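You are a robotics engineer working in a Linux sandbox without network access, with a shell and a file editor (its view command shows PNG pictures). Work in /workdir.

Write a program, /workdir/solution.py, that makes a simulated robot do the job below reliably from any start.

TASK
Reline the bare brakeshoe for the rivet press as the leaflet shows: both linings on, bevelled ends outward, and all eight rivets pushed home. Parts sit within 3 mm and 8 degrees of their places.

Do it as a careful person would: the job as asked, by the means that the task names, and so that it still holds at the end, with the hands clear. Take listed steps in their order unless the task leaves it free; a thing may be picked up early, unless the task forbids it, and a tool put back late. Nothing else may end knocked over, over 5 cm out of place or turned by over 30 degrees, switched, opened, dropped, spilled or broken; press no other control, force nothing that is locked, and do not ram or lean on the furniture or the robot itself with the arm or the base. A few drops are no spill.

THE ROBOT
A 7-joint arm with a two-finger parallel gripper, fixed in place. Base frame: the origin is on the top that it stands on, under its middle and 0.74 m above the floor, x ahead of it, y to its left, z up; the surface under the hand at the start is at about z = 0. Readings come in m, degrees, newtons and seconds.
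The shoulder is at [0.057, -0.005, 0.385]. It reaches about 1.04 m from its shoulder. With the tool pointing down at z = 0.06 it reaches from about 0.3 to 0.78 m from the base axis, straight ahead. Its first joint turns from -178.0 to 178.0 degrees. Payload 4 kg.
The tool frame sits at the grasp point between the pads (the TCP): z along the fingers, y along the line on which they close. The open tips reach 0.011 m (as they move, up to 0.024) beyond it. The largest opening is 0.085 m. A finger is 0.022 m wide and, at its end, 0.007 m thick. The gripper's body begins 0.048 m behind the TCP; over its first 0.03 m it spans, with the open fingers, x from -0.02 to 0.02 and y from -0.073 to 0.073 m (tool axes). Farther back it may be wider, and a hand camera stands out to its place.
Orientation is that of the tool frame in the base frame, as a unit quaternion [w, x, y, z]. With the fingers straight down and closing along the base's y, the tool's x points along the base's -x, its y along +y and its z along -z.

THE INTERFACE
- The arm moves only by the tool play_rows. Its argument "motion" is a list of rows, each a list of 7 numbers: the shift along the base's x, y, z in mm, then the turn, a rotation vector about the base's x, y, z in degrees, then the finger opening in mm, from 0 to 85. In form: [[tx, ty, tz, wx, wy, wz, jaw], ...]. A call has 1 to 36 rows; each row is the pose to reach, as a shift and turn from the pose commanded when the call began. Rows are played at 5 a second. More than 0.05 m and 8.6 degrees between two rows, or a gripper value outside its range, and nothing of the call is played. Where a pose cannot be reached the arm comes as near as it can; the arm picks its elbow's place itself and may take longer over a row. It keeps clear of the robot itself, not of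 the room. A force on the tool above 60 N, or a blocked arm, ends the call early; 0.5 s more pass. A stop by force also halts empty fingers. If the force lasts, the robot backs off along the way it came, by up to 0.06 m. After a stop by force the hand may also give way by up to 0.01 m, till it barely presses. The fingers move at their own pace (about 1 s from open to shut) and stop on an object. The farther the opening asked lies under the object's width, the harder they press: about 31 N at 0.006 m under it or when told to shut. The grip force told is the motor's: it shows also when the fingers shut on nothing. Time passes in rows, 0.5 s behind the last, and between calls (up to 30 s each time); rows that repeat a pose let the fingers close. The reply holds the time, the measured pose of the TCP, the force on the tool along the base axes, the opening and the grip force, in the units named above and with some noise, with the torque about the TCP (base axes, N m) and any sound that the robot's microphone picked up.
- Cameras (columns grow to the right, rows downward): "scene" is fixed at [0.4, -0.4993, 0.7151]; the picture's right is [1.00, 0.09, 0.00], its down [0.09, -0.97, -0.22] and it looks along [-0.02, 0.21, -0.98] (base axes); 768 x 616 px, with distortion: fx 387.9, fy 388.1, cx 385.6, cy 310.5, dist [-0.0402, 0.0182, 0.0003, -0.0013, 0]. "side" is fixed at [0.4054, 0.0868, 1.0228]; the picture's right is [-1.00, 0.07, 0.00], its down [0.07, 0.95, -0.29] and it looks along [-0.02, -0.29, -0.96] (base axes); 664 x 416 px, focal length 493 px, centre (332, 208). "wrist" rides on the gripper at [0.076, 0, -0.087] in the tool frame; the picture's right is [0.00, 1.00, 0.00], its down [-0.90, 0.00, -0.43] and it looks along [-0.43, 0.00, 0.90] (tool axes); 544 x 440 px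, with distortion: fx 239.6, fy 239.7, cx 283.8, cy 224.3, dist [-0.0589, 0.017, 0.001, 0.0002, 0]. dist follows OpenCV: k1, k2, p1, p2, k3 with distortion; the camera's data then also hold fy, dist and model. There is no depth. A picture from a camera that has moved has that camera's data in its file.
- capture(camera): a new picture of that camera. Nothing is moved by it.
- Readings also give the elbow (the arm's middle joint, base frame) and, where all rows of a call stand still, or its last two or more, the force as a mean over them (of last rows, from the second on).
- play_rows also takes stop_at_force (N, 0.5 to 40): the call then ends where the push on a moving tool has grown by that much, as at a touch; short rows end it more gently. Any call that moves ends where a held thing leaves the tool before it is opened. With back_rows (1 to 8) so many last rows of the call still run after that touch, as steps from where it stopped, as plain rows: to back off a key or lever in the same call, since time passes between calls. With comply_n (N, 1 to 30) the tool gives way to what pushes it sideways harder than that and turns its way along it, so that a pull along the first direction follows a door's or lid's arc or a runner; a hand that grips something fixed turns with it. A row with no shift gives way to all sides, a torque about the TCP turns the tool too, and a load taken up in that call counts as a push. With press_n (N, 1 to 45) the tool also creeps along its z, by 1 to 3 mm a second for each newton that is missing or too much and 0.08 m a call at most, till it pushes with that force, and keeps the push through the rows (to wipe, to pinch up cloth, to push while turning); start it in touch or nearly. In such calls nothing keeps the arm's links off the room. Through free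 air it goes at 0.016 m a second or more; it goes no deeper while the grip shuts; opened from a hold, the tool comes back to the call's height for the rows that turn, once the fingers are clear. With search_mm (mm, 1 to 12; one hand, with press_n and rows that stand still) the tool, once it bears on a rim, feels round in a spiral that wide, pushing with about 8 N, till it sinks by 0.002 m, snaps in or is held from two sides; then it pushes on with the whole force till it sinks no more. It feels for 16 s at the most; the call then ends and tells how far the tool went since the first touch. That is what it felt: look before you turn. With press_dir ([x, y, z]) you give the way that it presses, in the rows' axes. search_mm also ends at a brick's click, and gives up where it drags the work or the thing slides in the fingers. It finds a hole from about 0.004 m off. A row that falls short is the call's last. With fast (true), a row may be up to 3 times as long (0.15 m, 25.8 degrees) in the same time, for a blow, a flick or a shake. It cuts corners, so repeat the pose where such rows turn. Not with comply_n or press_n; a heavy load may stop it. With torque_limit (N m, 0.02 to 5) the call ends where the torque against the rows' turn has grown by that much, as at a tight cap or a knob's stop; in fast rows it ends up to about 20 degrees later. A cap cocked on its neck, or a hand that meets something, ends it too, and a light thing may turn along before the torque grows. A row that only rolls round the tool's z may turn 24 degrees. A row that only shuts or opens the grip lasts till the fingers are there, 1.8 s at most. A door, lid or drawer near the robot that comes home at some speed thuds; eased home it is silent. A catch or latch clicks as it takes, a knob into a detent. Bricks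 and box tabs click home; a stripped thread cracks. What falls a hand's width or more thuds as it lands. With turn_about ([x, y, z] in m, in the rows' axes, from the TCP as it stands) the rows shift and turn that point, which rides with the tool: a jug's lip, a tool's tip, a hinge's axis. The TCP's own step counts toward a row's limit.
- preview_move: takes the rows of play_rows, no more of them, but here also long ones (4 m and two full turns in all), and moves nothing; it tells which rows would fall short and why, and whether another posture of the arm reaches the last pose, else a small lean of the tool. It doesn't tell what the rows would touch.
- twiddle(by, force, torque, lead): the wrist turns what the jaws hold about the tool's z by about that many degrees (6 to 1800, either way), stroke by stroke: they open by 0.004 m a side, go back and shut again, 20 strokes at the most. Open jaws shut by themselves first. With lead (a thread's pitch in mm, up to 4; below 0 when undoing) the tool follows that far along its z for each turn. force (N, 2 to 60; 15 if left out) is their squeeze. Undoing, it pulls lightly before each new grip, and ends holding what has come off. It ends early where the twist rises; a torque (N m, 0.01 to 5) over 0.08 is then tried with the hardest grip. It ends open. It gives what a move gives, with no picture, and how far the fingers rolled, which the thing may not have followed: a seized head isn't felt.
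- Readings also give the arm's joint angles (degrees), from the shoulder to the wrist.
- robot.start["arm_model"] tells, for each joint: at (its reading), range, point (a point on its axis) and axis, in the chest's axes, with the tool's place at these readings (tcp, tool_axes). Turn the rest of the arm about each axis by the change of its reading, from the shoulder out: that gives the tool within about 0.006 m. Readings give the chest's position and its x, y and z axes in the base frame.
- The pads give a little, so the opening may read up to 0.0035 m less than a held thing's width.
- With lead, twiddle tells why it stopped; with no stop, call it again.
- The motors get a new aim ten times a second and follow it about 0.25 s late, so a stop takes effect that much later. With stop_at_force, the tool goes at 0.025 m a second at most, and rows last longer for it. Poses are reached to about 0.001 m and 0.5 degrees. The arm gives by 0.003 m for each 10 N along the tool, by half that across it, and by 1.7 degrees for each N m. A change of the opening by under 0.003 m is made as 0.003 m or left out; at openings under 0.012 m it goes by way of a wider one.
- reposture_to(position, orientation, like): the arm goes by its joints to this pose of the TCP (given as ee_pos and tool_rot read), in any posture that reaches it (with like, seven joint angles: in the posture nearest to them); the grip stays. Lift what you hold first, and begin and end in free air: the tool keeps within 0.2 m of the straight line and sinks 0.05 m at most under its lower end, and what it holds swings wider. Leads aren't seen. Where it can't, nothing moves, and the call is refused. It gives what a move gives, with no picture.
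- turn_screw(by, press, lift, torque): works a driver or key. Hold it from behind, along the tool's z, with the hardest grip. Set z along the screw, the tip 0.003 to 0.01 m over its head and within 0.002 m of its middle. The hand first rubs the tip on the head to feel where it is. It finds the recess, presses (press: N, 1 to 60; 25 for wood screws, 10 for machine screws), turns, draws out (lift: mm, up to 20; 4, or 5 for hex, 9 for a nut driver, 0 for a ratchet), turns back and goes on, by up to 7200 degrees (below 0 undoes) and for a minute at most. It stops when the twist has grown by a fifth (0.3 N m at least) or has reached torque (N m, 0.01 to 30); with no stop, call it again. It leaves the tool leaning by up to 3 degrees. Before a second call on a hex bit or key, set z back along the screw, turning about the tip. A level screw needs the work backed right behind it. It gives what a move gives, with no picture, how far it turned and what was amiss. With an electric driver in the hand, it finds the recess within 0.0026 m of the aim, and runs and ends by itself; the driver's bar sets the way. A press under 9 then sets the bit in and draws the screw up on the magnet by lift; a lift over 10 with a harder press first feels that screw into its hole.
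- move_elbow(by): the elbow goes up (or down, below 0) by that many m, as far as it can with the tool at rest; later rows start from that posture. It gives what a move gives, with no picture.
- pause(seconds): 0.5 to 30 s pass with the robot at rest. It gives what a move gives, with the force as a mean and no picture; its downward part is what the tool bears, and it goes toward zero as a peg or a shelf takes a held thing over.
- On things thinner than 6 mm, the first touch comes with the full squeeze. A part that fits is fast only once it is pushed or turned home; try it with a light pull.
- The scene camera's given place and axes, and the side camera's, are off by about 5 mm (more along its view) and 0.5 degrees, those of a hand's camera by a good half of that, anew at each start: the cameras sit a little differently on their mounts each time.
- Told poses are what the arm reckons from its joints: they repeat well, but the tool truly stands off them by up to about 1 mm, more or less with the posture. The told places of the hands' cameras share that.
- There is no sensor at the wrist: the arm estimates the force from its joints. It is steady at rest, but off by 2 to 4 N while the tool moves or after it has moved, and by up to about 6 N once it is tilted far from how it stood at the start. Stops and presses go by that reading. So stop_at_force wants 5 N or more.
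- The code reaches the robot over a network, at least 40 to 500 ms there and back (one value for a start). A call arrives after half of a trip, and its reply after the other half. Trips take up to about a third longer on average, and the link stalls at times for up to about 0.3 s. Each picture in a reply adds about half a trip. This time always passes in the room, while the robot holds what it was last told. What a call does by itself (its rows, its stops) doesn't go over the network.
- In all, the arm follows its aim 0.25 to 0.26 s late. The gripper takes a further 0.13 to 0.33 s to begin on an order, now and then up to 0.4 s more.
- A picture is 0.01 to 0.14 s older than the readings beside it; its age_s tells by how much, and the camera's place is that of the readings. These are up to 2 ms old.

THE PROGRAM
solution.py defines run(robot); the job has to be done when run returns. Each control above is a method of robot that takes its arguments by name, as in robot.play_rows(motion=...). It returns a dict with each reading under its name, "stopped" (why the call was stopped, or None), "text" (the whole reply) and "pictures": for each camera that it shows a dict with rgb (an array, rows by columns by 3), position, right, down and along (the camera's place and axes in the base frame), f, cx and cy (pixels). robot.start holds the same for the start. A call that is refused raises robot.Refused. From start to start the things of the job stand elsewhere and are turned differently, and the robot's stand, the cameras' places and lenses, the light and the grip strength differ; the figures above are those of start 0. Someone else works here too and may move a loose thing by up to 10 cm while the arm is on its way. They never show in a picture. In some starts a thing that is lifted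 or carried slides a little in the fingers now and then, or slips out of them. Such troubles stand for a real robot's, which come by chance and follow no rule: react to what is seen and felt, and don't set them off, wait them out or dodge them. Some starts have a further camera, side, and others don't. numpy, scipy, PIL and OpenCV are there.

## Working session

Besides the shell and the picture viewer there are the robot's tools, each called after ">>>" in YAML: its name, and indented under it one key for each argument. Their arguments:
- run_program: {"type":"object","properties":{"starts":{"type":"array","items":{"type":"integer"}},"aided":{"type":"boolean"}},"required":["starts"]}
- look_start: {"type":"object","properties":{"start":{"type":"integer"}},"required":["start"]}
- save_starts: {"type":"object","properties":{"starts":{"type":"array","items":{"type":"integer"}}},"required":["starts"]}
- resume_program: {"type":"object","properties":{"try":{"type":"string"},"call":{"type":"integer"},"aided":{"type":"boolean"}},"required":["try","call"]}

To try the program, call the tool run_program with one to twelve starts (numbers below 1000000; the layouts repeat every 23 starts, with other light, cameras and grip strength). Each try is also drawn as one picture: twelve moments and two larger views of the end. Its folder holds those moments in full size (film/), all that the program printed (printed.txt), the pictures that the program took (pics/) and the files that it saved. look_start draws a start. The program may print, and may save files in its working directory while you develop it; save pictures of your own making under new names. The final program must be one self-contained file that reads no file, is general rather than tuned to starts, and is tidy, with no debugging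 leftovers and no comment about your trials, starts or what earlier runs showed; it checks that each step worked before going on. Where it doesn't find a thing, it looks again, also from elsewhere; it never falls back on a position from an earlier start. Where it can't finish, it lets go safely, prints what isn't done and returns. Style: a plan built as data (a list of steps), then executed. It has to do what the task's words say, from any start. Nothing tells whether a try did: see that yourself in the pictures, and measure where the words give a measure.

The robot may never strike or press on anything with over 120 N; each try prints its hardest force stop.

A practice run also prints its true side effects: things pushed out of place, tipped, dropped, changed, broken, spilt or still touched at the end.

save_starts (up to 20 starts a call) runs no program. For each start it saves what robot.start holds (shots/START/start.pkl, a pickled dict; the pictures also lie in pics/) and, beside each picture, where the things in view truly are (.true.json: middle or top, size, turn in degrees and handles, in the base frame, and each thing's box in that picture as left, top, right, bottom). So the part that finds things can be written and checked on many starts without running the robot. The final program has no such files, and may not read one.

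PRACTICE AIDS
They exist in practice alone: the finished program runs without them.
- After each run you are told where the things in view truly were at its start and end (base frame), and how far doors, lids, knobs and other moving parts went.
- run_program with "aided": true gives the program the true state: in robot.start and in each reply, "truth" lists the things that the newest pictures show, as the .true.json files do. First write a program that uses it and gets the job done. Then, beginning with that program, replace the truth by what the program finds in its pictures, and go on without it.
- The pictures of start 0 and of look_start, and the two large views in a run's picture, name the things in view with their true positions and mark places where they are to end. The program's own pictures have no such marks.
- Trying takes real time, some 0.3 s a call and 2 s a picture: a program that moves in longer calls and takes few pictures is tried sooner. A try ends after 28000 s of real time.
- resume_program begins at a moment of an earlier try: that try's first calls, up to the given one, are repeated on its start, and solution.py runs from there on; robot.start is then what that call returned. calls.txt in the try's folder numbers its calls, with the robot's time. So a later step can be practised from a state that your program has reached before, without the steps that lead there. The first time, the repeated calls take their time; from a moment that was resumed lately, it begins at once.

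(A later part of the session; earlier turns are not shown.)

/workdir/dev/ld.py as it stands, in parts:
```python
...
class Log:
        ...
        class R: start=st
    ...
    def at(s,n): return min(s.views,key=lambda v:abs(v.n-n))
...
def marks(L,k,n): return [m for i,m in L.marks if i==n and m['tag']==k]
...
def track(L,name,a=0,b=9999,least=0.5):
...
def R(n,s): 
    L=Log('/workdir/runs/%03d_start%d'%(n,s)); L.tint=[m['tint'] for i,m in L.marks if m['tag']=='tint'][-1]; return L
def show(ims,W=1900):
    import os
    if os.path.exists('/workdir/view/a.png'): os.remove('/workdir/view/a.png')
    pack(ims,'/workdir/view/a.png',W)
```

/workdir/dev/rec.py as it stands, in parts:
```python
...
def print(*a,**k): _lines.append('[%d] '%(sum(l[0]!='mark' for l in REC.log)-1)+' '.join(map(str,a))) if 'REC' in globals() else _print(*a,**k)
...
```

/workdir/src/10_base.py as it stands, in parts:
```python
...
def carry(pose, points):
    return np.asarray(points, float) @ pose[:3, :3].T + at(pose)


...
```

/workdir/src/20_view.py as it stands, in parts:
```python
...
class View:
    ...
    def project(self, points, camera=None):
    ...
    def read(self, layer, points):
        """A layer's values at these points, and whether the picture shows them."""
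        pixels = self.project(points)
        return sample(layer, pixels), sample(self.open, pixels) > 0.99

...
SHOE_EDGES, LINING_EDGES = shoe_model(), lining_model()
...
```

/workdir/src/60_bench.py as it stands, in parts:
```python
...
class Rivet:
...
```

```bash
cd /workdir && cat src/40_parts.py src/45_things.py; cat dev/ld.py dev/trace.py dev/rec.py dev/s.py dev/n.sh dev/sub.py dev/build.sh; ls; ls tries 2>/dev/null | tail -20
```

```text
# ---------------------------------------------------------------- finding linings

def lining_guesses(view):
    """Poses for each four dark spots that are spaced like a lining's bores."""
    pits = cv2.morphologyEx(cv2.GaussianBlur(view.lightness(), (0, 0), 1), cv2.MORPH_BLACKHAT, disc(31))
    tan = cv2.blur(ramp(-view.blueness(), 0.03, 0.13), (31, 31)) > 0.6
    spots = np.array(peaks(cv2.GaussianBlur(pits, (0, 0), 3) * view.open * tan, 15, 0.2)[:50], float).reshape(-1, 2)[:, ::-1]
    pairs = [(a, b) for a, b in itertools.combinations(spots, 2) if 16 < norm(b - a) < 80]
    bores = np.array([at(BORES[k]) for k in (2, 0, 1, 3)]) * (1, 1, 0)
    for (a, b), (c, d) in itertools.combinations(pairs, 2):
        c, d = (c, d) if (b - a) @ (d - c) > 0 else (d, c)
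        along, across = (c + d - a - b) / 2, (b + d - a - c) / 2
        area = along[1] * across[0] - along[0] * across[1]
        if norm(b - a - d + c) < 0.4 * norm(across) and 1.2 < abs(area) / (across @ across) < 3.4:
            rays = view.rays(np.array([a, b, c, d] if area > 0 else [b, a, d, c]))
            _, turns, places, errors = cv2.solvePnPGeneric(bores, rays, np.eye(3), None, flags=cv2.SOLVEPNP_IPPE)
            for rotation, place, error in zip(turns, places, np.ravel(errors)):
                pose = view.camera @ shift(*place.ravel()) @ turn(*np.degrees(rotation.ravel())) @ shift(z=5)
                if error * view.focus[0] < 2 and 0 < at(pose)[2] < 135 and axis(pose)[2] > 0.4:
                    yield pose


def fit_lining(views, guess):
    """The better of the two ways round that a lining may lie: its pose, its support and its lead over the other."""
    fits = [fit_edges(views, LINING_EDGES, guess @ turn(z=spin), (5, 5, 5, 5, 5, 5)) for spin in (0, 180)]
    (_, worse), (pose, support) = sorted(fits, key=lambda fit: fit[1])
    return pose, support, support - worse


def find_linings(views):
    """The poses of the linings that lie face up in these pictures."""
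    found = []
    for view in views:
        for guess in lining_guesses(view):
            if any(near(guess, pose, 40) for pose in found):
                continue
            level = shift(*at(guess)) @ turn(z=bearing(guess[:3, 0]))
            fits = [fit_edges([view], LINING_EDGES, start, (8, 8, 12, 10, 10, 6), (8, 6, 4, 3, 2)) for start in (guess, level)]
            fits = [fit_lining(views, pose) for pose, support in fits if support > 0.45]
            pose, support, _ = max(fits, key=lambda fit: fit[1], default=(None, 0, 0))
            if support > 0.55:
                found.append(pose)
    return found


# ---------------------------------------------------------------- finding rivets

def cylinder(radius, low, high, count=24):
    rim = circle_edge(radius, count)[:, :3]
    return np.r_[rim + low * UP, rim + high * UP]


RIVET_HULLS = cylinder(HEAD_RADIUS, -HEAD_HALF, HEAD_HALF), cylinder(SHANK_RADIUS, -SHANK_END, -HEAD_HALF)
RIVET_MIDDLE = -8 * UP


def standing(place):
    return shift(*place) @ shift(z=SHANK_END)


def head_down(place):
    return shift(*place) @ shift(z=HEAD_HALF) @ turn(y=180)


def lying(place, yaw):
    """A rivet on its side, with its head towards this bearing."""
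    return shift(*place) @ turn(z=yaw) @ shift(-RIVET_MIDDLE[2], 0, HEAD_RADIUS + 0.2) @ turn(y=81)


def inside_rivet(view, pose, pixels):
    """How far each pixel lies inside the outline of a rivet at this pose."""
    head, end = view.project(carry(pose, [(0, 0, 0), (0, 0, -SHANK_END)]))
    angles = bearing(end - head) + np.arange(0, 360, 15)
    normals = np.array([cos(angles), sin(angles)])
    spread = normals.T @ pixels.T
    return np.maximum(*(((view.project(carry(pose, hull)) @ normals).max(0)[:, None] - spread).min(0) for hull in RIVET_HULLS))


class Brass:
    """Where a picture shows brass: yellower than the board, or a small white glint."""

    def __init__(self, view, board_tint, glints=True):
        yellow, red, bright = cv2.split(view.tints() - board_tint)
        white = ramp(bright, 0, 0.1) * ramp(-red, 0.02, 0.06) * ramp(yellow, -0.45, -0.35)
        glint = specks(white * ramp(prominence(bright, 31), 0.06, 0.16), 45)
        self.view = view
        self.share = np.minimum(ramp(yellow, 0.1, 0.3) + glint * glints, 1)

    def patch(self, pose, radius=19):
        """The pixels round a rivet, with their shares of brass."""
        middle = carry(pose, RIVET_MIDDLE)
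        half = int(min(radius * self.view.focus[0] / max(carry(inv(self.view.camera), middle)[2], 60), 50))
        offsets = cloud(range(-half, half + 1), range(-half, half + 1))
        pixels = np.round(self.view.project(middle)) + offsets[norm(offsets) <= half]
        pixels = pixels[sample(self.view.open, pixels) > 0.99]
        return self.view, pixels, sample(self.share, pixels)


def rivet_score(patches, pose):
    """How much brass a rivet at this pose explains, and its support: 1 if brass fills its outline and ends there."""
    depth = np.concatenate([inside_rivet(view, pose, pixels) for view, pixels, _ in patches])
    share = np.concatenate([share for _, _, share in patches])
    cover, halo = ramp(depth, -1, 1), (depth > -4.5) & (depth < -2)
    gain = cover @ (2 * share - cover)
    return gain, gain / max(cover @ cover, 60) - 2 * share[halo].sum() / max(halo.sum(), 1)


def fit_rivet(maps, guess, slack):
    """Fits a rivet's outline to the brass. Gives the pose, the brass explained and the support."""
    patches = [brass.patch(guess) for brass in maps]
    change = np.zeros(6)

    def misses(trial):
        return np.concatenate([ramp(inside_rivet(view, nudge(guess, trial), pixels), -softness, softness) - share
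                               for view, pixels, share in patches])

    for softness in (3, 3, 2, 2, 1.5, 1, 1, 1):
        change = settle(misses, change, slack, 2)
    return nudge(guess, change), *rivet_score(patches, nudge(guess, change))


def brass_spots(maps, board, centre, span):
    """Places on the bench over which the pictures agree on brass, best first."""
    steps = np.arange(-span, span + 1, 2.0)
    floor = grid(centre[0] + steps, centre[1] + steps, (0,))[:, :, 0]
    floor[..., 2] = floor_height(floor)
    floor = carry(board, floor)
    views, layers = [brass.view for brass in maps], [np.log(brass.share + 0.05) for brass in maps]
    score = 0
    for height in (3, 7, 12, 17, 22):
        agreed, count = vote(views, layers, floor + height * UP)
        score = np.maximum(score, ndimage.gaussian_filter(np.exp(agreed) * (count > 1), 1.5))
    return [floor[cell] for cell in peaks(score, 7, 0.25)[:24]]


def rivet_at(maps, place):
    """The best of the ways that a rivet may rest at a place, as fit_rivet gives it."""
    patches = [brass.patch(standing(place), 25) for brass in maps]
    on_side = [lying(place, yaw) @ shift(z=slide) for yaw in range(0, 360, 20) for slide in (-6, 0)]
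    on_side = sorted(on_side, key=lambda pose: -rivet_score(patches, pose)[0])
    reverse = next(pose for pose in on_side if axis(pose) @ axis(on_side[0]) < 0)
    fits = [fit_rivet(maps, pose, (4, 4, 2, 1, 1, 0)) for pose in (standing(place), head_down(place))]
    fits += [fit_rivet(maps, pose, (2, 4, 4, 15, 3, 0)) for pose in (on_side[0], reverse)]
    return max(fits, key=lambda fit: fit[1])


def find_rivets(maps, board, centre, span):
    """The poses of the loose rivets round a place of the board's frame, the surest first."""
    fits = [rivet_at(maps, place) for place in brass_spots(maps, board, centre, span)]
    found = []
    for pose, _, support in sorted(fits, key=lambda fit: -fit[1]):
        if support > 0.35 and all(norm(carry(pose, RIVET_MIDDLE) - carry(other, RIVET_MIDDLE)) > 11 for other in found):
            found.append(pose)
    return found


def brass_in_bore(maps, bore):
    """The share of a bore's mouth that shows brass; None if it is hidden."""
    points = carry(bore, np.vstack([cylinder(radius, -1, -1, 8) for radius in (1.5, 3, 4)]))
    share, count = vote([brass.view for brass in maps], [brass.share for brass in maps], points)
    return np.average(share, weights=count) if count.mean() > 0.7 else None


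# ---------------------------------------------------------------- finding what stands in the way

def on_leaflet(across, up):
    return carry(turn(x=-LEAFLET_LEAN), cloud(across, (0,), up))


def leaflet_points(views, board, board_tint):
    """The leaflet, found by its white margin; no points if the pictures don't show it."""
    cell, half = 3, LEAFLET_HALF
    tints = [view.tints() - board_tint for view in views]
    whites = [ramp(-tint[..., 0], 0.08, 0.15) * ramp(tint[..., 2], -0.05, 0.15) for tint in tints]
    margin, beside = (np.round(np.r_[on_leaflet(np.linspace(10 - half, half - 10, 12), (inset,)),
                                     on_leaflet((inset - half, half - inset), (15, 35, 55, 75, 95))]) for inset in (4, -5))
    floor = grid(np.arange(-540, 541, cell), np.arange(60, 480, cell), (0,))[:, :, 0]
    maps = {z: vote(views, whites, carry(board, floor + z * UP))[0] for z in {*margin[:, 2], *beside[:, 2]}}
    yaws = np.arange(-24, 25, 1.0)
    scores = np.array([pattern_mean(maps, margin, yaw, cell) - pattern_mean(maps, beside, yaw, cell) for yaw in yaws])
    best = np.unravel_index(scores.argmax(), scores.shape)
    pose = board @ shift(*floor[best[1:]]) @ turn(z=yaws[best[0]])
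    sheet = np.r_[on_leaflet(np.linspace(-half, half, 54), np.arange(0, 60, 8)),
                  on_leaflet(np.linspace(-half, half, 22), np.linspace(70, LEAFLET_LENGTH, 13))]
    return carry(pose, sheet) if scores[best] > 0.25 else np.empty((0, 3))


def cloth_points(views, board):
    """The outside of the heap that looks blue from everywhere, apart from the cradle."""
    floor = grid(np.arange(-640, 641, 6), np.arange(-200, 280, 6), (0,))[:, :, 0]
    layers = [ramp(view.blueness(), 0.05, 0.15) for view in views]
    heap = (abs(floor[..., 0]) > CRADLE_X + 40) | (abs(floor[..., 1]) > CRADLE_Y + 40)
    points = []
    for height in range(6, 135, 8):
        blue, count = vote(views, layers, carry(board, floor[heap] + height * UP))
        heap[heap] = (blue > 0.85) & (count > 1)
        heap = ndimage.binary_fill_holes(heap)
        inner = ndimage.binary_erosion(heap)
        points.append(floor[heap & ~inner] + height * UP)
        heap = inner
    return carry(board, np.vstack(points + [floor[heap] + height * UP]))


import sys,glob,pickle,time
exec(''.join(open(f).read() for f in sorted(glob.glob('/workdir/src/*.py'))))
from PIL import Image
np.set_printoptions(precision=2, suppress=True, linewidth=170)
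def unpic(p): return {**p,'rgb':cv2.imdecode(p['png'],1)}
class Log:
    def __init__(s,d):
        s.name=d.rstrip('/').split('/')[-1]; s.log=pickle.load(open(d+'/log.pkl','rb')); st=s.log[0][2]; st['pictures']={k:unpic(v) for k,v in st['pictures'].items()}
        class R: start=st
        s.arm=A=Arm(R); A.told_mount=A.mount; s.truth=st.get('truth'); s.views=[]; tag=''; n=0; truth=s.truth; s.marks=[]
        for name,kw,r in s.log:
            if name=='mark' and kw['tag']=='cal': s.board=kw['board']; A.mount=kw['mount']
        for name,kw,r in s.log[1:]:
            if name=='mark': tag=kw['tag']; s.marks.append((n,kw)); continue
            n+=1; truth=r.get('truth') or truth
            if 'ee_pos' in r: A.note(r)
            if name=='capture':
                p=unpic(r['pictures'][kw['camera']]); v=View(p,A.tool,A.gap,A.mount) if kw['camera']=='wrist' else View(p); v.tag=tag; v.n=n; v.truth=truth; s.views.append(v); tag=''
        s.end=truth
        if s.name[:3] in('006','007'):
            s.board,A.mount,s.sup=calibrate(s.tagged('shoe')+s.tagged('jaw')[:2],s.board,A.told_mount)
            for v in s.views: v.seat(A.mount)
    def tagged(s,t): return [v for v in s.views if v.tag.startswith(t)]
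    def at(s,n): return min(s.views,key=lambda v:abs(v.n-n))
    def things(s,n): return [t for t in s.truth if n in t['name']]
SURV=sorted(glob.glob('/workdir/runs/00[67]_*'))
def pack(ims,out,W=1900):
    x=y=h=0;pos=[]
    for im in ims:
        if x+im.shape[1]>W: x=0;y+=h;h=0
        pos.append((x,y));x+=im.shape[1];h=max(h,im.shape[0])
    M=Image.new('RGB',(max(p[0]+im.shape[1] for p,im in zip(pos,ims)),y+h))
    for p,im in zip(pos,ims): M.paste(Image.fromarray(np.clip(im,0,255).astype(np.uint8)),p)
    M.save(out)
def crop(v,P,h,scale,layer=None,pts=()):
    u=np.round(v.project(np.array(P,float))); im=v.rgb if layer is None else np.dstack([layer]*3).astype(np.float32)
    im=cv2.resize(cv2.getRectSubPix(im,(2*h+1,2*h+1),(float(u[0]),float(u[1]))),None,fx=scale,fy=scale,interpolation=cv2.INTER_CUBIC)
    im=np.ascontiguousarray(np.clip(im,0,255).astype(np.uint8))
    for Q,col in zip(pts,((0,255,0),(255,0,0),(0,100,255))):
        for a in v.project(Q): cv2.circle(im,tuple((((a-u+h+.5)*scale-.5)*16).astype(int).tolist()),10,col,-1,cv2.LINE_AA,4)
    return im
def yellow(L):
    ys=[]
    for v in L.tagged('shoe'):
        y,ok=v.read(v.tints(),carry(L.board,cloud(np.r_[-200:200:8],np.r_[70:170:8],(12,)))); ys+=list(y[ok])
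    return np.median(ys,0)
def C(t): return np.array(t['centre'])*1000
def outline(v,pose,h,scale,layer=None,pts=()):
    P=carry(pose,RIVET_MIDDLE); im=crop(v,P,h,scale,layer,pts); u=np.round(v.project(P)); n=im.shape[0]
    px=(cloud(range(n),range(n))[:,::-1]+.5)/scale-.5-h+u; d=inside_rivet(v,pose,px).reshape(n,n)
    im[(abs(d)<.5/scale)&(np.add.outer(range(n),range(n))%4<2)]=(0,255,255); return im
def marks(L,k,n): return [m for i,m in L.marks if i==n and m['tag']==k]
def calls(L,a,b,text=False):
    cs=[c for c in L.log if c[0]!='mark']
    for n in range(a,b+1):
        name,kw,r=cs[n]
        if 'ee_pos' in r: print(n,name,len(kw.get('motion',[])),np.round(kw.get('motion',[[0]])[-1],1),np.array(r['ee_pos'])*1000,r['force'],r['finger_gap'],r['t'],r['stopped'] if text else bool(r['stopped']))

def track(L,name,a=0,b=9999,least=0.5):
    "prints changes of truth positions in the true board frame"
    s=L.things('brakeshoe')[0]; B=inv(shift(*C(s)[:2])@turn(z=s['yaw'])); known=[]; cs=[c for c in L.log if c[0]!='mark']
    for n,(nm,kw,r) in enumerate(cs):
        for t in r.get('truth') or []:
            if name in t['name']:
                p=carry(B,C(t))
                if not any(norm(p-k)<least for k in known):
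                    known.append(p)
                    if a<=n<=b: print(n,nm,t['name'],p.round(1),t.get('tilt'),t['yaw'])
def R(n,s): 
    L=Log('/workdir/runs/%03d_start%d'%(n,s)); L.tint=[m['tint'] for i,m in L.marks if m['tag']=='tint'][-1]; return L
def show(ims,W=1900):
    import os
    if os.path.exists('/workdir/view/a.png'): os.remove('/workdir/view/a.png')
    pack(ims,'/workdir/view/a.png',W)
# ---- development tracing
def _d(a,b):
    m=inv(a)@b; return '%s %s'%(at(m),turn_of(m))
import sys as _sys, functools as _ft
def _wrap(name,show,callers=None):
    owner,attr=(globals()[name.split('.')[0]],name.split('.')[1]) if '.' in name else (None,name)
    f=getattr(owner,attr) if owner else globals()[attr]
    @_ft.wraps(f)
    def g(*a,**k):
        who=_sys._getframe(1).f_code.co_name; r=f(*a,**k); globals()['_who']=who
        if callers is None or who not in callers: print(who+'>'+attr,show(r,*a,**k))
        return r
    setattr(owner,attr,g) if owner else globals().__setitem__(attr,g)
def _mk(kind,r,g): REC.mark(kind,pose=r[0],guess=g,who=_who,rest=r[1:]); return ''
_wrap('fit_edges',lambda r,v,m,g,*a:_mk('lin' if m is LINING_EDGES else 'shoe',r,g)+'%s sup %.2f'%(_d(g,r[0]),r[1]),('find_linings','fit_lining','<listcomp>','<genexpr>'))
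_wrap('fit_rivet',lambda r,m,g,*a:_mk('riv',r,g)+'%s gain %.0f sup %.2f'%(_d(g,r[0]),r[1],r[2]),('rivet_at','<listcomp>','<genexpr>'))
_wrap('fit_lining',lambda r,v,g:_mk('lin',r,g)+'%s sup %.2f lead %.2f'%(_d(g,r[0]),r[1],r[2]),('find_linings','<genexpr>'))
_wrap('calibrate',lambda r,v,b,m:(REC.mark('cal',board=r[0],mount=r[1]),at(r[0]),_d(m,r[1]),'%.2f'%r[2])[1:])
_wrap('board_tint',lambda r,*a:REC.mark('tint',tint=r))
_wrap('misfit',lambda r,*a:'%.2f %.2f'%r,('confirm_lining',))
_wrap('brass_in_bore',lambda r,m,b:(REC.mark('bore',pose=b,share=r,views=len(m)),r and round(r,2))[1])
def _lam(g): return np.degrees(np.arctan2(-g.pose[0,2],-g.pose[2,2]))
_wrap('Job.choose',lambda m,s,*a:'%s at %s tilt %.0f cost %.1f lam %.0f w%d stop %s j %s'%(m.part.name,s.on_board(m.part.pose),angle_between(axis(m.part.pose),UP),m.cost,_lam(m.grip),m.grip.width,m.stop and (s.on_board(m.stop.pose),getattr(m.stop,'tilt','')),np.round(plain_posture(m.tool))))
_wrap('Job.survey',lambda r,s,c:'%s: '%np.round(c)+' '.join('%s%s%d'%(p.name[0],s.on_board(p.pose).round().astype(int),angle_between(axis(p.pose),UP)) for p in s.loose))
_wrap('Arm.touch',lambda r,s,g,*a:'%s left %.1f'%(bool(s.stopped),r))
_wrap('Arm.grip',lambda r,s,o:'%.0f gap %.1f'%(o,s.gap),('let_go','push_rivet'))
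_wrap('Arm.unwind',lambda r,s,g:np.round(s.joints))
_perform=Step.perform
def _p(s,job): print('== STEP',s,'t=%.0f'%[l[2]['t'] for l in REC.log if 't' in l[2]][-1]); REC.mark('step',text=str(s)); _perform(s,job)
Step.perform=_p

# ---- development recorder
import pickle as _pickle, traceback as _tb
np.set_printoptions(precision=1, suppress=True, linewidth=170)
class Recorder:
    def __init__(s, robot):
        s._r=robot; s.Refused=robot.Refused; s.start=robot.start; s.log=[('start',{},s._slim(robot.start))]; s.truth=robot.start.get('truth')
    def _slim(s,r):
        r=dict(r); r['pictures']={k:{**{a:b for a,b in v.items() if a!='rgb'},'png':cv2.imencode('.png',v['rgb'])[1]} for k,v in r.get('pictures',{}).items()}; return r
    def mark(s,tag,**kw): s.log.append(('mark',{'tag':tag,**kw},{}))
    def __getattr__(s,name):
        f=getattr(s._r,name)
        def call(**kw):
            r=f(**kw); s.log.append((name,kw,s._slim(r))); s.truth=r.get('truth') or s.truth
            if r.get('stopped') and 'as was asked' not in r['stopped'] or 'short' in r['text'] or 'sound' in r['text']: print('  !!',name,r.get('t'),str(r['stopped'])[:120],[l[:200] for l in r['text'].split('\n') if 'short' in l or 'sound' in l])
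            return r
        return call
_run=run
_print=print; _lines=[]
def print(*a,**k): _lines.append('[%d] '%(sum(l[0]!='mark' for l in REC.log)-1)+' '.join(map(str,a))) if 'REC' in globals() else _print(*a,**k)
def run(robot):
    global REC
    REC=Recorder(robot)
    try: _run(REC)
    except Exception: print(_tb.format_exc()); _print('CRASH',_tb.format_exc()[-300:])
    finally: open('notes.txt','w').write('\n'.join(_lines)+'\n'); _pickle.dump(REC.log,open('log.pkl','wb'))
# summary of a run: s.py RUN
exec(open('/workdir/dev/ld.py').read())
import re
for d in sorted(glob.glob('/workdir/runs/%s_*'%sys.argv[1]),key=lambda d:int(d.split('start')[1])):
    N=open(d+'/notes.txt').read().split('\n'); tries=''; k=0; push=[]
    for l in N:
        if 'insert_rivet>touch' in l: k+=1
        if 'STEP' in l and k: tries+='%x'%k; k=0
    print('---',d.split('_')[-1],'feels',tries,'unwinds',sum('unwind' in l for l in N),'relays',sum('put_down>survey' in l for l in N),'misfit',[l.split()[2] for l in N if 'misfit' in l and float(l.split()[2])<20][:8])
    for l in N:
        if l and '>' not in l[:40] and '== STEP' not in l and 'preview_move' not in l and not ('!!' in l and 'left the tool' in l): print('   ',l[:150])
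# n.sh RUN START FROM TO
awk -v a=$3 -v b=$4 '{n=substr($1,2)+0; if(n>=a&&n<=b)print}' /workdir/runs/$1_start$2/notes.txt | grep -v -E 'brass_in_bore' | sed -E 's/ +/ /g; s/\[ /[/g; s/ \]/]/g; s/-?0\.([] ])/0\1/g' | cut -c1-${5:-170}
def sub(f,a,b):
    import glob; f=glob.glob('/workdir/src/%s*'%f)[0]
    s=open(f).read(); assert s.count(a)==1,(f,a,s.count(a)); open(f,'w').write(s.replace(a,b))
cd /workdir; cat src/*.py "$@" dev/trace.py dev/rec.py > solution.py; python -m py_compile solution.py; rm -rf __pycache__
dev
pics
runs
shots
solution.py
src
start0
view
```

```bash
cd /workdir && ls runs | tail -12; export OMP_NUM_THREADS=1; python dev/s.py 012; sh dev/n.sh 012 8 215 310 150
```

```text
008_start0
008_start3
009_start0
010_start0
011_start0
011_start2
011_start3
011_start8
012_start12
012_start2
012_start3
012_start8
--- start2 feels 1111 unwinds 1 relays 0 misfit ['0.72', '2.54', '2.78', '1.20', '1.82', '2.57', '2.67', '2.50']
    [172] lay lining right: the lining does not lie on its holes
    [174] lay lining right: it found no way there; nothing moved
    [212] lay lining right: the lining does not lie on its holes
    [260] lay lining right: the lining does not lie on its holes
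    [304] lay lining right: the lining does not lie on its holes
    [307] Not done: lay lining right, insert rivet 1 right, push rivet 1 right, insert rivet 2 right, push rivet 2 right, insert rivet 3 right, push rivet
--- start3 feels 1111113 unwinds 1 relays 0 misfit ['0.46', '1.04', '0.93', '1.13', '0.47']
    [98] insert rivet 2 left: the lining is not where it was
    [145] insert rivet 2 left: stopped in row 4: the held thing left the tool; the commanded pose is now the measured one
    [170] insert rivet 2 left: the lining is not where it was
    [220] insert rivet 2 left: the rivet has shifted in the fingers
    [416]   !! play_rows 684.4 stopped in row 16: the arm was blocked (forearm on something outside); the commanded pose is now the measured one []
    [416] insert rivet 4 right: stopped in row 16: the arm was blocked (forearm on something outside); the commanded pose is now the measured one
    [431]   !! play_rows 708.9 stopped in row 22: the arm was blocked (forearm on something outside); the commanded pose is now the measured one []
    [431] insert rivet 4 right: stopped in row 22: the arm was blocked (forearm on something outside); the commanded pose is now the measured one
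    [446]   !! play_rows 733.1 stopped in row 21: the arm was blocked (forearm on something outside); the commanded pose is now the measured one []
    [446] insert rivet 4 right: stopped in row 21: the arm was blocked (forearm on something outside); the commanded pose is now the measured one
    [461]   !! play_rows 756.8 stopped in row 21: the arm was blocked (hand on something outside); the commanded pose is now the measured one []
    [461] insert rivet 4 right: stopped in row 21: the arm was blocked (hand on something outside); the commanded pose is now the measured one
    [476]   !! play_rows 780.1 stopped in row 21: the arm was blocked (hand on something outside); the commanded pose is now the measured one []
    [476] insert rivet 4 right: stopped in row 21: the arm was blocked (hand on something outside); the commanded pose is now the measured one
    [477]   !! play_rows 781.4 stopped in row 4: the arm was blocked (hand on something outside); the commanded pose is now the measured one []
    [479] Not done: insert rivet 4 right, push rivet 4 right, check side right, check side left
--- start8 feels 1111c1112 unwinds 3 relays 0 misfit ['5.39', '0.45', '1.60', '1.64', '1.11', '3.97', '1.42', '0.64']
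    [56] lay lining left: stopped in row 6: the held thing left the tool; the commanded pose is now the measured one
    [148] insert rivet 3 left: stopped in row 4: the held thing left the tool; the commanded pose is now the measured one
    [229] lay lining right: the lining does not lie on its holes
    [292] insert rivet 1 left: the rivet has shifted in the fingers
    [405] insert rivet 1 left: the rivet does not find its hole
    [587] The shoe is relined.
--- start12 feels 61121111 unwinds 2 relays 2 misfit ['1.09', '2.42', '1.11', '1.22', '1.58']
    [259] lay lining right: the lining does not lie on its holes
    [261] lay lining right: it found no way there; nothing moved
    [395] The shoe is relined.
[215] refit_held>fit_edges [-1.4 0.2 3.2] [0.1 -4.7 -0.4] sup 0.62
[215] refit_held>fit_edges [-1.3 0.3 4.4] [0.5 2.1 -0.2] sup 0.62
[215] refit_held>fit_edges [2.3 0.1 -5.1] [0.7 1. -0.3] sup 0.42
[215] refit_held>fit_edges [0.7 0 3.1] [-0.8 7.3 0.2] sup 0.44
[215] refit_held>fit_edges [-0.4 -0.6 0] [-1.3 0.6 0.7] sup 0.41
[215] refit_held>fit_edges [-0.7 -0.8 1.5] [-0.6 0.8 -0.3] sup 0.36
[215] refit_held>fit_edges [-1.3 0.4 2.4] [0.9 -1.9 -0.3] sup 0.31
[215] refit_held>fit_edges [2.8 -0.5 -0.7] [0.5 -1.9 -1.1] sup 0.46
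[215] refit_held>fit_edges [-1.2 -0.3 0.4] [-0.2 4.4 -1.] sup 0.46
[215] refit_held>fit_edges [5. 0.2 3.2] [0.3 -12.9 -0.3] sup 0.61
[215] refit_held>fit_edges [-1.4 -0.7 1.3] [0.2 2.6 1.] sup 0.39
[215] refit_held>fit_edges [2.3 -0.5 -5.6] [-0.9 3.2 0.6] sup 0.40
[215] refit_held>fit_edges [0 -0.8 2.4] [-0.8 5.5 1.8] sup 0.36
[215] refit_held>fit_edges [1.3 0.7 -1.8] [1. 1.1 -0.6] sup 0.33
[215] refit_held>fit_edges [-0.7 -0.7 -0.7] [1.3 1.9 -0.9] sup 0.37
[215] refit_held>fit_edges [-6.5 -0.2 -0.4] [-0.5 7.7 -0.9] sup 0.59
[215] refit_held>fit_edges [2.7 0.5 2.2] [-1. -5.5 -0.4] sup 0.42
[215] refit_held>fit_edges [-4.3 -0.6 3.] [0.2 2.2 0.7] sup 0.39
[215] refit_held>fit_edges [7.3 0.7 0.6] [-1.5 -7.2 -0.2] sup 0.40
[215] refit_held>fit_edges [-0.6 0 -1.4] [-0.7 3.4 0] sup 0.38
[215] refit_held>fit_edges [-1.3 -0.2 0.2] [0.5 2.2 0.1] sup 0.17
[215] refit_held>fit_edges [1.2 -0.3 -0.4] [0.4 -6.1 -1.] sup 0.42
[215] refit_held>fit_edges [0.4 -0.3 1.5] [0.6 1.4 -1.] sup 0.39
[215] refit_held>fit_edges [-1.6 -1.1 0.4] [0.1 1.7 0.5] sup 0.39
[215] refit_held>fit_edges [0.2 -0.1 3.] [-0.6 3.5 0.5] sup 0.38
[215] refit_held>fit_edges [3.8 -1.1 -0.1] [0.7 -4.4 0.7] sup 0.45
[215] refit_held>fit_edges [0.5 -0.2 -1.1] [0.3 -1. 0.3] sup 0.28
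[215] refit_held>fit_edges [6.3 0 -1.7] [1.5 -1. -0.2] sup 0.33
[215] refit_held>fit_edges [-0.8 -0.8 -1.4] [1. 5. -1.] sup 0.45
[215] refit_held>fit_edges [-3.8 0.7 3.9] [-0.7 5.7 0] sup 0.40
[215] refit_held>fit_edges [0.8 0.6 -0.6] [-1.5 -0.5 -0.3] sup 0.39
[215] refit_held>fit_edges [1.3 -0.5 -1.3] [-1.2 2. 2.5] sup 0.38
[215] refit_held>fit_edges [5.8 0.2 1.4] [0.3 -5.8 -0.2] sup 0.46
[215] refit_held>fit_edges [1.9 -0.2 -4.8] [-0.4 3.9 1.2] sup 0.37
[215] refit_held>fit_edges [2.7 -1.3 -0.5] [-0.1 0.3 1.2] sup 0.18
[215] confirm_shoe>fit_edges [-0.3 0.2 0] [0 0 0] sup 0.66
[218] refit_held>fit_edges [-0.3 -0.4 0.8] [-0.7 -1. -0.7] sup 0.66
[218] refit_held>fit_edges [-0.2 -0.4 1.2] [-1. 6.6 -0.7] sup 0.65
[218] refit_held>fit_edges [0 -0.4 0] [-0.6 -7.9 -0.7] sup 0.62
[218] refit_held>fit_edges [0 0.2 5.2] [0.6 8. 0.6] sup 0.47
[218] refit_held>fit_edges [-0.3 0.7 2.9] [-1.9 -2.1 0] sup 0.39
[218] refit_held>fit_edges [-2.1 0.2 1.9] [-1. -2.3 1.7] sup 0.36
[218] refit_held>fit_edges [0.4 0.8 -0.7] [-1.7 1.8 -0.1] sup 0.37
[218] refit_held>fit_edges [-0.9 0 0.9] [-3.2 -3.3 -1.1] sup 0.51
[218] refit_held>fit_edges [-1.7 -0.4 0.5] [-0.3 5.8 -0.5] sup 0.48
[218] refit_held>fit_edges [6.5 -0.4 0.8] [-0.7 -8.9 -0.7] sup 0.64
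[218] refit_held>fit_edges [-1.6 -1.3 2.4] [-0.2 0.7 1.] sup 0.41
[218] refit_held>fit_edges [4. -0.4 -3.7] [0.3 -1.6 0] sup 0.39
[218] refit_held>fit_edges [-0.7 -0.5 0.5] [-1.3 4.3 0.2] sup 0.36
[218] refit_held>fit_edges [0.2 0.4 -0.1] [0.4 0.1 -0.3] sup 0.37
[218] refit_held>fit_edges [-0.6 -0.3 0.5] [-1.8 1.8 -0.8] sup 0.44
[218] refit_held>fit_edges [-6. -0.2 2.6] [-0.1 0.3 -0.1] sup 0.44
[218] refit_held>fit_edges [2.7 -0.7 1.9] [-1. -5.1 -1.] sup 0.53
[218] refit_held>fit_edges [-4.5 0.4 4.7] [0.7 -1.5 0.6] sup 0.42
[218] refit_held>fit_edges [5.8 -0.4 3.1] [-0.7 -11.2 -0.7] sup 0.45
[218] refit_held>fit_edges [-1.7 -0.7 0.2] [-0.7 3.2 0] sup 0.43
[218] refit_held>fit_edges [4.6 0.1 -0.5] [2.1 -3. -0.5] sup 0.47
[218] refit_held>fit_edges [1.6 -0.3 -0.7] [-1.6 -3.6 -0.9] sup 0.38
[218] refit_held>fit_edges [1.3 -0.3 2.4] [-1.3 2.5 -0.7] sup 0.44
[218] refit_held>fit_edges [2.5 0.6 -0.7] [1. -4.6 -1.] sup 0.47
[218] refit_held>fit_edges [0.9 -1.2 1.3] [-1.1 5.7 0.2] sup 0.40
[218] refit_held>fit_edges [-2.2 0.8 0.5] [-2.7 2.1 0.1] sup 0.32
[218] refit_held>fit_edges [-0.1 -1.5 -3.6] [-0.5 4.6 -0.6] sup 0.41
[218] refit_held>fit_edges [1. 0.7 1.2] [-0.1 -1.8 -0.7] sup 0.43
[218] refit_held>fit_edges [-1. -0.7 0.2] [-1.4 4. -1.] sup 0.46
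[218] refit_held>fit_edges [-2.8 0.3 3.] [-0.6 6.9 0.2] sup 0.49
[218] refit_held>fit_edges [1.9 0.3 -1.9] [-2.1 0.9 -0.2] sup 0.41
[218] refit_held>fit_edges [1.3 -0.5 -1.] [-2.5 6.2 1.5] sup 0.43
[218] refit_held>fit_edges [5.3 -0.6 -0.7] [1.4 -4.7 -0.2] sup 0.46
[218] refit_held>fit_edges [1.2 -0.6 -1.9] [-1.3 -7.5 0.7] sup 0.37
[218] refit_held>fit_edges [6.6 0.1 2.4] [2.7 -5.6 -0.6] sup 0.44
[220] lower>touch True left 11.4
[229] check_side>fit_lining [0.6 1.2 2.9] [-8.8 0 -178.] sup 0.49 lead 0.04
[229] confirm_shoe>fit_edges [-0.4 -0.1 0] [0 0 -0.1] sup 0.66
[229] check_side>misfit 72.71 13.07
[229] lay lining right: the lining does not lie on its holes
[232] travel>unwind [64. 14. -2. 127. 1. 39. -28.]
[243] recover>survey [60 15.]: l[67 1 90]34 l[5 -1 115]9 l[231 -29 36]0 r[262 121 36]1 r[332 54 36]0 r[345 98 37]1 r[310 188 24]1
[249] check_side>fit_lining [0.5 -0.3 0.3] [1.3 -1.3 1.2] sup 0.60 lead 0.11
[249] confirm_shoe>fit_edges [0.7 0.1 0] [0 0 0.2] sup 0.61
[249] check_side>misfit 1.60 1.83
[255] check_side>fit_lining [0.8 1. 2.7] [-8.5 -0.9 -178.3] sup 0.48 lead 0.10
[255] confirm_shoe>fit_edges [-0.3 0 0] [0 0 -0.1] sup 0.63
[255] check_side>misfit 72.70 13.16
[255] == STEP insert rivet 1 left t=381
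[269] choose>survey [0 110]: l[6 0 116]9 l[231 -29 36]0 r[262 121 36]1 r[332 54 36]0 r[345 98 37]1 r[310 188 24]1
[282] choose>survey [0 -140]: l[231 -29 36]0 r[262 121 36]1 r[332 54 36]0 r[345 98 37]1 r[310 188 24]1
[282] fetch>choose rivet at [262.3 121.5 35.6] tilt 1 cost 2.7 lam 16 w12 stop None j [28. 48. 0 128. 73. 18. 8.]
[285] refit>fit_rivet [-0.3 -0.3 0] [0 0 0] gain 356 sup 0.95
[287] pick_up>touch False left 0.1
[288] pick_up>grip 0 gap 12.5
[292] refit_held>fit_rivet [-2.2 -0.5 0] [0 -6.7 0] gain -11 sup -0.14
[292] insert rivet 1 left: the rivet has shifted in the fingers
[296] free_hand>touch True left 15.4
```

```bash
cd /workdir && export OMP_NUM_THREADS=1; sh dev/n.sh 012 8 190 214 170 | head -30; cat > /tmp/a.py <<'E'
exec(open('/workdir/dev/ld.py').read())
L=R(12,8)
track(L,'lining',195,260)
show([L.at(n).rgb for n in (208,215,218,225,229,249)],1700)
print([ (v.n) for v in L.views if 195<v.n<260])
E
python /tmp/a.py
```

```text
[193] refit_held>fit_rivet [-0.4 0.3 0] [-0.1 0.6 0] gain 342 sup 0.85
[193] refit_held>fit_rivet [-0.5 0.3 0] [-0.1 0 0] gain 342 sup 0.84
[193] confirm_lining>fit_edges [0.5 0.8 0.3] [-0.2 0.3 -0.1] sup 0.88
[195] insert_rivet>touch False left 0.1
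[197] == STEP push rivet 4 left t=284
[200] push_rivet>touch True left 9.3
[203] confirm_lining>fit_edges [0.5 -0.4 0.3] [0 0.1 -0.1] sup 0.86
[203] == STEP lay lining right t=294
[203] fetch>choose lining at [167.7 -33.3 18.8] tilt 29 cost 7.6 lam 17 w56 stop None j [52. 51. 0 138. 83. 8. 138.]
[207] refit>fit_edges [0.5 -0.6 0.6] [-0.3 -1.5 -1.] sup 0.57
[209] pick_up>touch False left 0.0
[210] pick_up>grip 44 gap 56.0
195 play_rows lining rivet [-90.  14.  65.] 34 77.0
195 play_rows lining rivet [-96. -16.  76.] 34 76.0
195 play_rows lining rivet [-33.  14.  88.] 12 54.0
196 play_rows lining rivet [-90. -16.  65.] 34 76.0
200 play_rows lining rivet [-33. -16.  88.] 12 -33.0
200 play_rows lining rivet [-89.  14.  64.] 34 77.0
200 play_rows lining rivet [-89. -16.  64.] 34 77.0
200 play_rows lining rivet [-32.  14.  88.] 12 54.0
201 play_rows lining rivet [-89.  14.  65.] 34 77.0
201 play_rows lining rivet [-89. -16.  65.] 34 76.0
211 play_rows brake lining [231. -29.  51.] 0 93.0
213 play_rows lining rivet [-90. -15.  64.] 34 77.0
213 play_rows lining rivet [-33.  15.  88.] 12 56.0
213 play_rows brake lining [  8. -76. 142.] 5 -98.0
214 play_rows brake lining [  3. -84. 144.] 5 -91.0
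216 preview_move brake lining [  2. -84. 144.] 5 -91.0
217 play_rows brake lining [  8.   0. 107.] 1 -90.0
219 play_rows lining rivet [-90.  15.  65.] 34 77.0
219 play_rows lining rivet [-90. -15.  65.] 34 77.0
219 play_rows brake lining [  5.   0. 104.] 5 -89.0
220 play_rows brake lining [  3.  -1. 103.] 10 -89.0
221 play_rows brake lining [  4.   0. 103.] 10 -89.0
[203, 207, 215, 218, 225, 229, 234, 237, 240, 243, 246, 249, 252, 255, 259]
```

View /workdir/view/a.png

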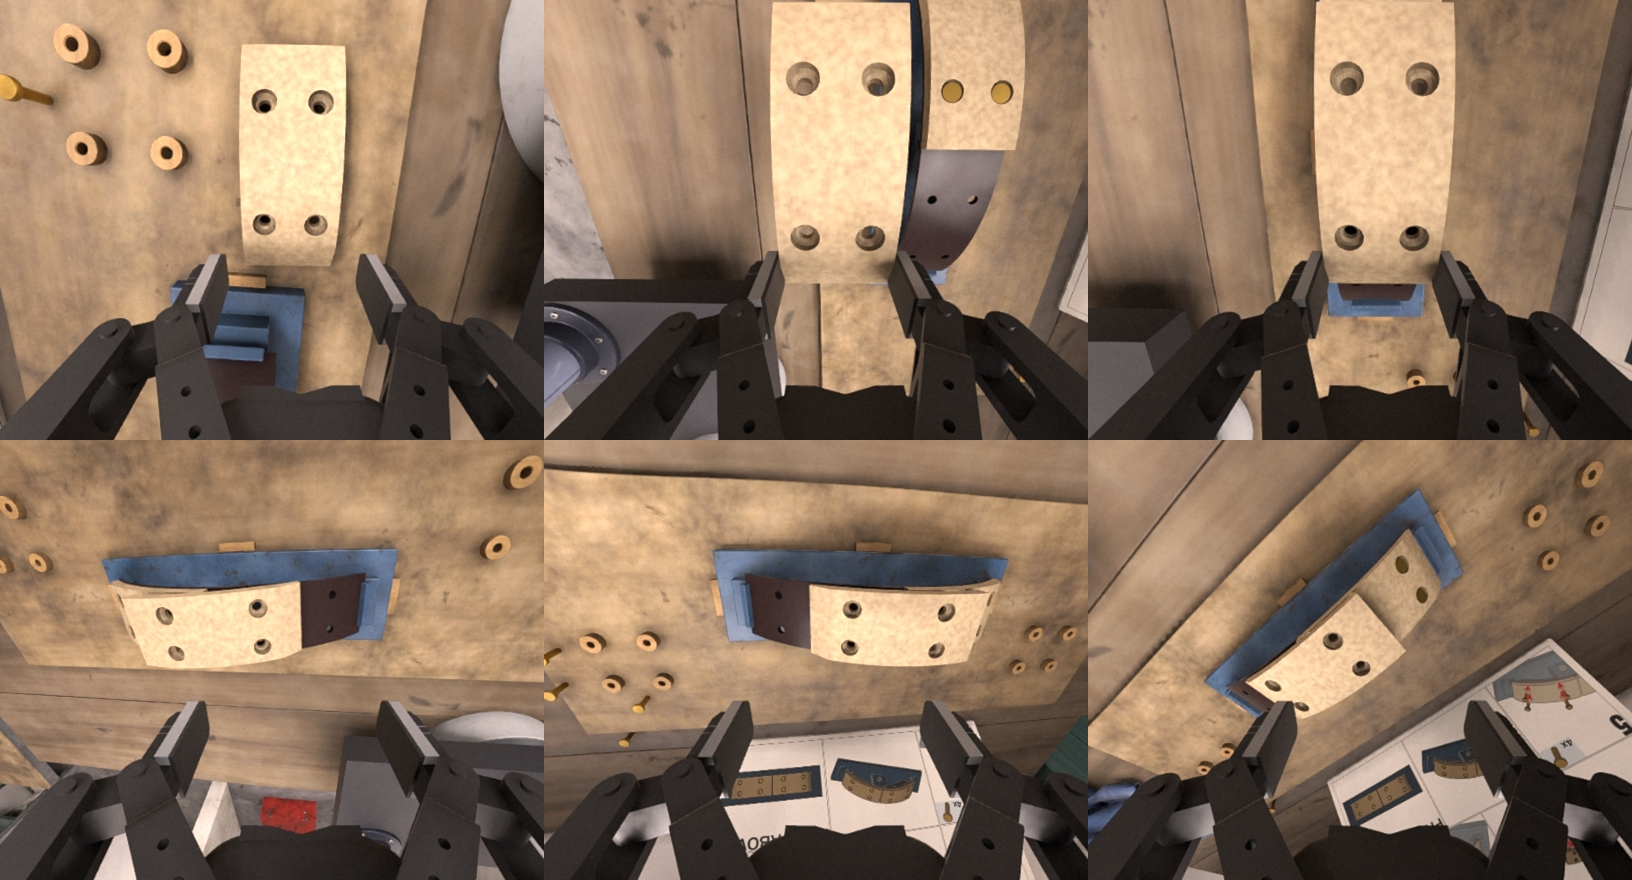

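```bash
cd /workdir && export OMP_NUM_THREADS=1; sh dev/n.sh 012 3 88 98 170; sh dev/n.sh 012 3 160 170 170;  sh dev/n.sh 012 3 208 220 170; cat > /tmp/a.py <<'E'
exec(open('/workdir/dev/ld.py').read())
L=R(12,3)
track(L,'brake lining',60,260)
ims=[]
for n in (98,170,220):
    v=L.at(n); im=v.rgb.copy().astype(np.uint8)
    for m in marks(L,'lin',n):
        for a in v.project(carry(m['guess'],LINING_EDGES[:,:3])): cv2.circle(im,tuple(np.round(a).astype(int).tolist()),1,(0,255,0),-1)
    for m in marks(L,'riv',n):
        for a in v.project(carry(m['guess'],Rivet.hull)): cv2.circle(im,tuple(np.round(a).astype(int).tolist()),0,(255,0,0),-1)
    ims.append(im)
show(ims,1700)
E
python /tmp/a.py
```

```text
[88] confirm_lining>fit_edges [0.5 0.3 0.8] [0 0 0.5] sup 0.89
[88] == STEP insert rivet 2 left t=136
[88] fetch>choose rivet at [-332.3 114. 33.6] tilt 0 cost 2.0 lam 22 w12 stop None j [72. 73. 0 50 26. 58. 82.]
[91] refit>fit_rivet [-1.2 -0.4 0] [0 0 0] gain 395 sup 1.05
[93] pick_up>touch False left 0.1
[94] pick_up>grip 0 gap 12.2
[98] refit_held>fit_rivet [-1.1 0.4 0] [0 -2.5 0] gain 408 sup 0.85
[98] refit_held>fit_rivet [-0.8 0.4 0] [0 0 0] gain 407 sup 0.84
[98] confirm_lining>fit_edges [2.6 1.2 0.4] [0.3 0.3 -0.2] sup 0.83
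[98] insert rivet 2 left: the lining is not where it was
[160] recover>survey [-141. 80]: r[-140 113 34]1 r[-222 178 33]1 r[-368 79 22]1 l[264 -35 35]0 r[273 69 35]0 r[266 185 21]1 r[334 59 34]1 r[301 203 5]84
[160] == STEP insert rivet 2 left t=258
[160] fetch>choose rivet at [-139.8 113.1 33.6] tilt 1 cost 2.4 lam 22 w12 stop None j [66. 55. 0 99. 49. 29. 58.]
[163] refit>fit_rivet [-0.9 0 0] [0 0 0] gain 384 sup 1.01
[165] pick_up>touch False left 0.1
[166] pick_up>grip 0 gap 12.2
[170] refit_held>fit_rivet [-0.2 0.2 0] [0 -0.3 0] gain 466 sup 0.97
[170] refit_held>fit_rivet [-0.1 0.2 0] [0 0 0] gain 466 sup 0.97
[170] confirm_lining>fit_edges [1.6 1.9 1.4] [0.1 0.3 0.2] sup 0.87
[170] insert rivet 2 left: the lining is not where it was
[210] check_side>fit_lining [0.1 1. 1.] [0.2 -0.5 0.3] sup 0.83 lead 0.21
[210] confirm_shoe>fit_edges [0.2 -0.1 0] [0 0 0.1] sup 0.74
[210] check_side>misfit 0.93 1.50
[210] == STEP insert rivet 2 left t=348
[210] fetch>choose rivet at [-221.7 178. 33.1] tilt 1 cost 2.4 lam 22 w12 stop None j [63. 68. 0 61. 27. 56. 64.]
[213] refit>fit_rivet [-0.5 -1.3 0] [0 0 0] gain 373 sup 0.99
[215] pick_up>touch False left 0.0
[216] pick_up>grip 0 gap 12.2
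[220] refit_held>fit_rivet [-0.4 0.1 0] [0 1.1 0] gain 82 sup 0.16
[220] refit_held>fit_rivet [-0.4 0.2 0] [0 0 0] gain 82 sup 0.17
[220] insert rivet 2 left: the rivet has shifted in the fingers
60 play_rows brake lining [-63.   0.  81.] 23 90.0
80 play_rows brake lining [-63.  -1.  81.] 23 90.0
```

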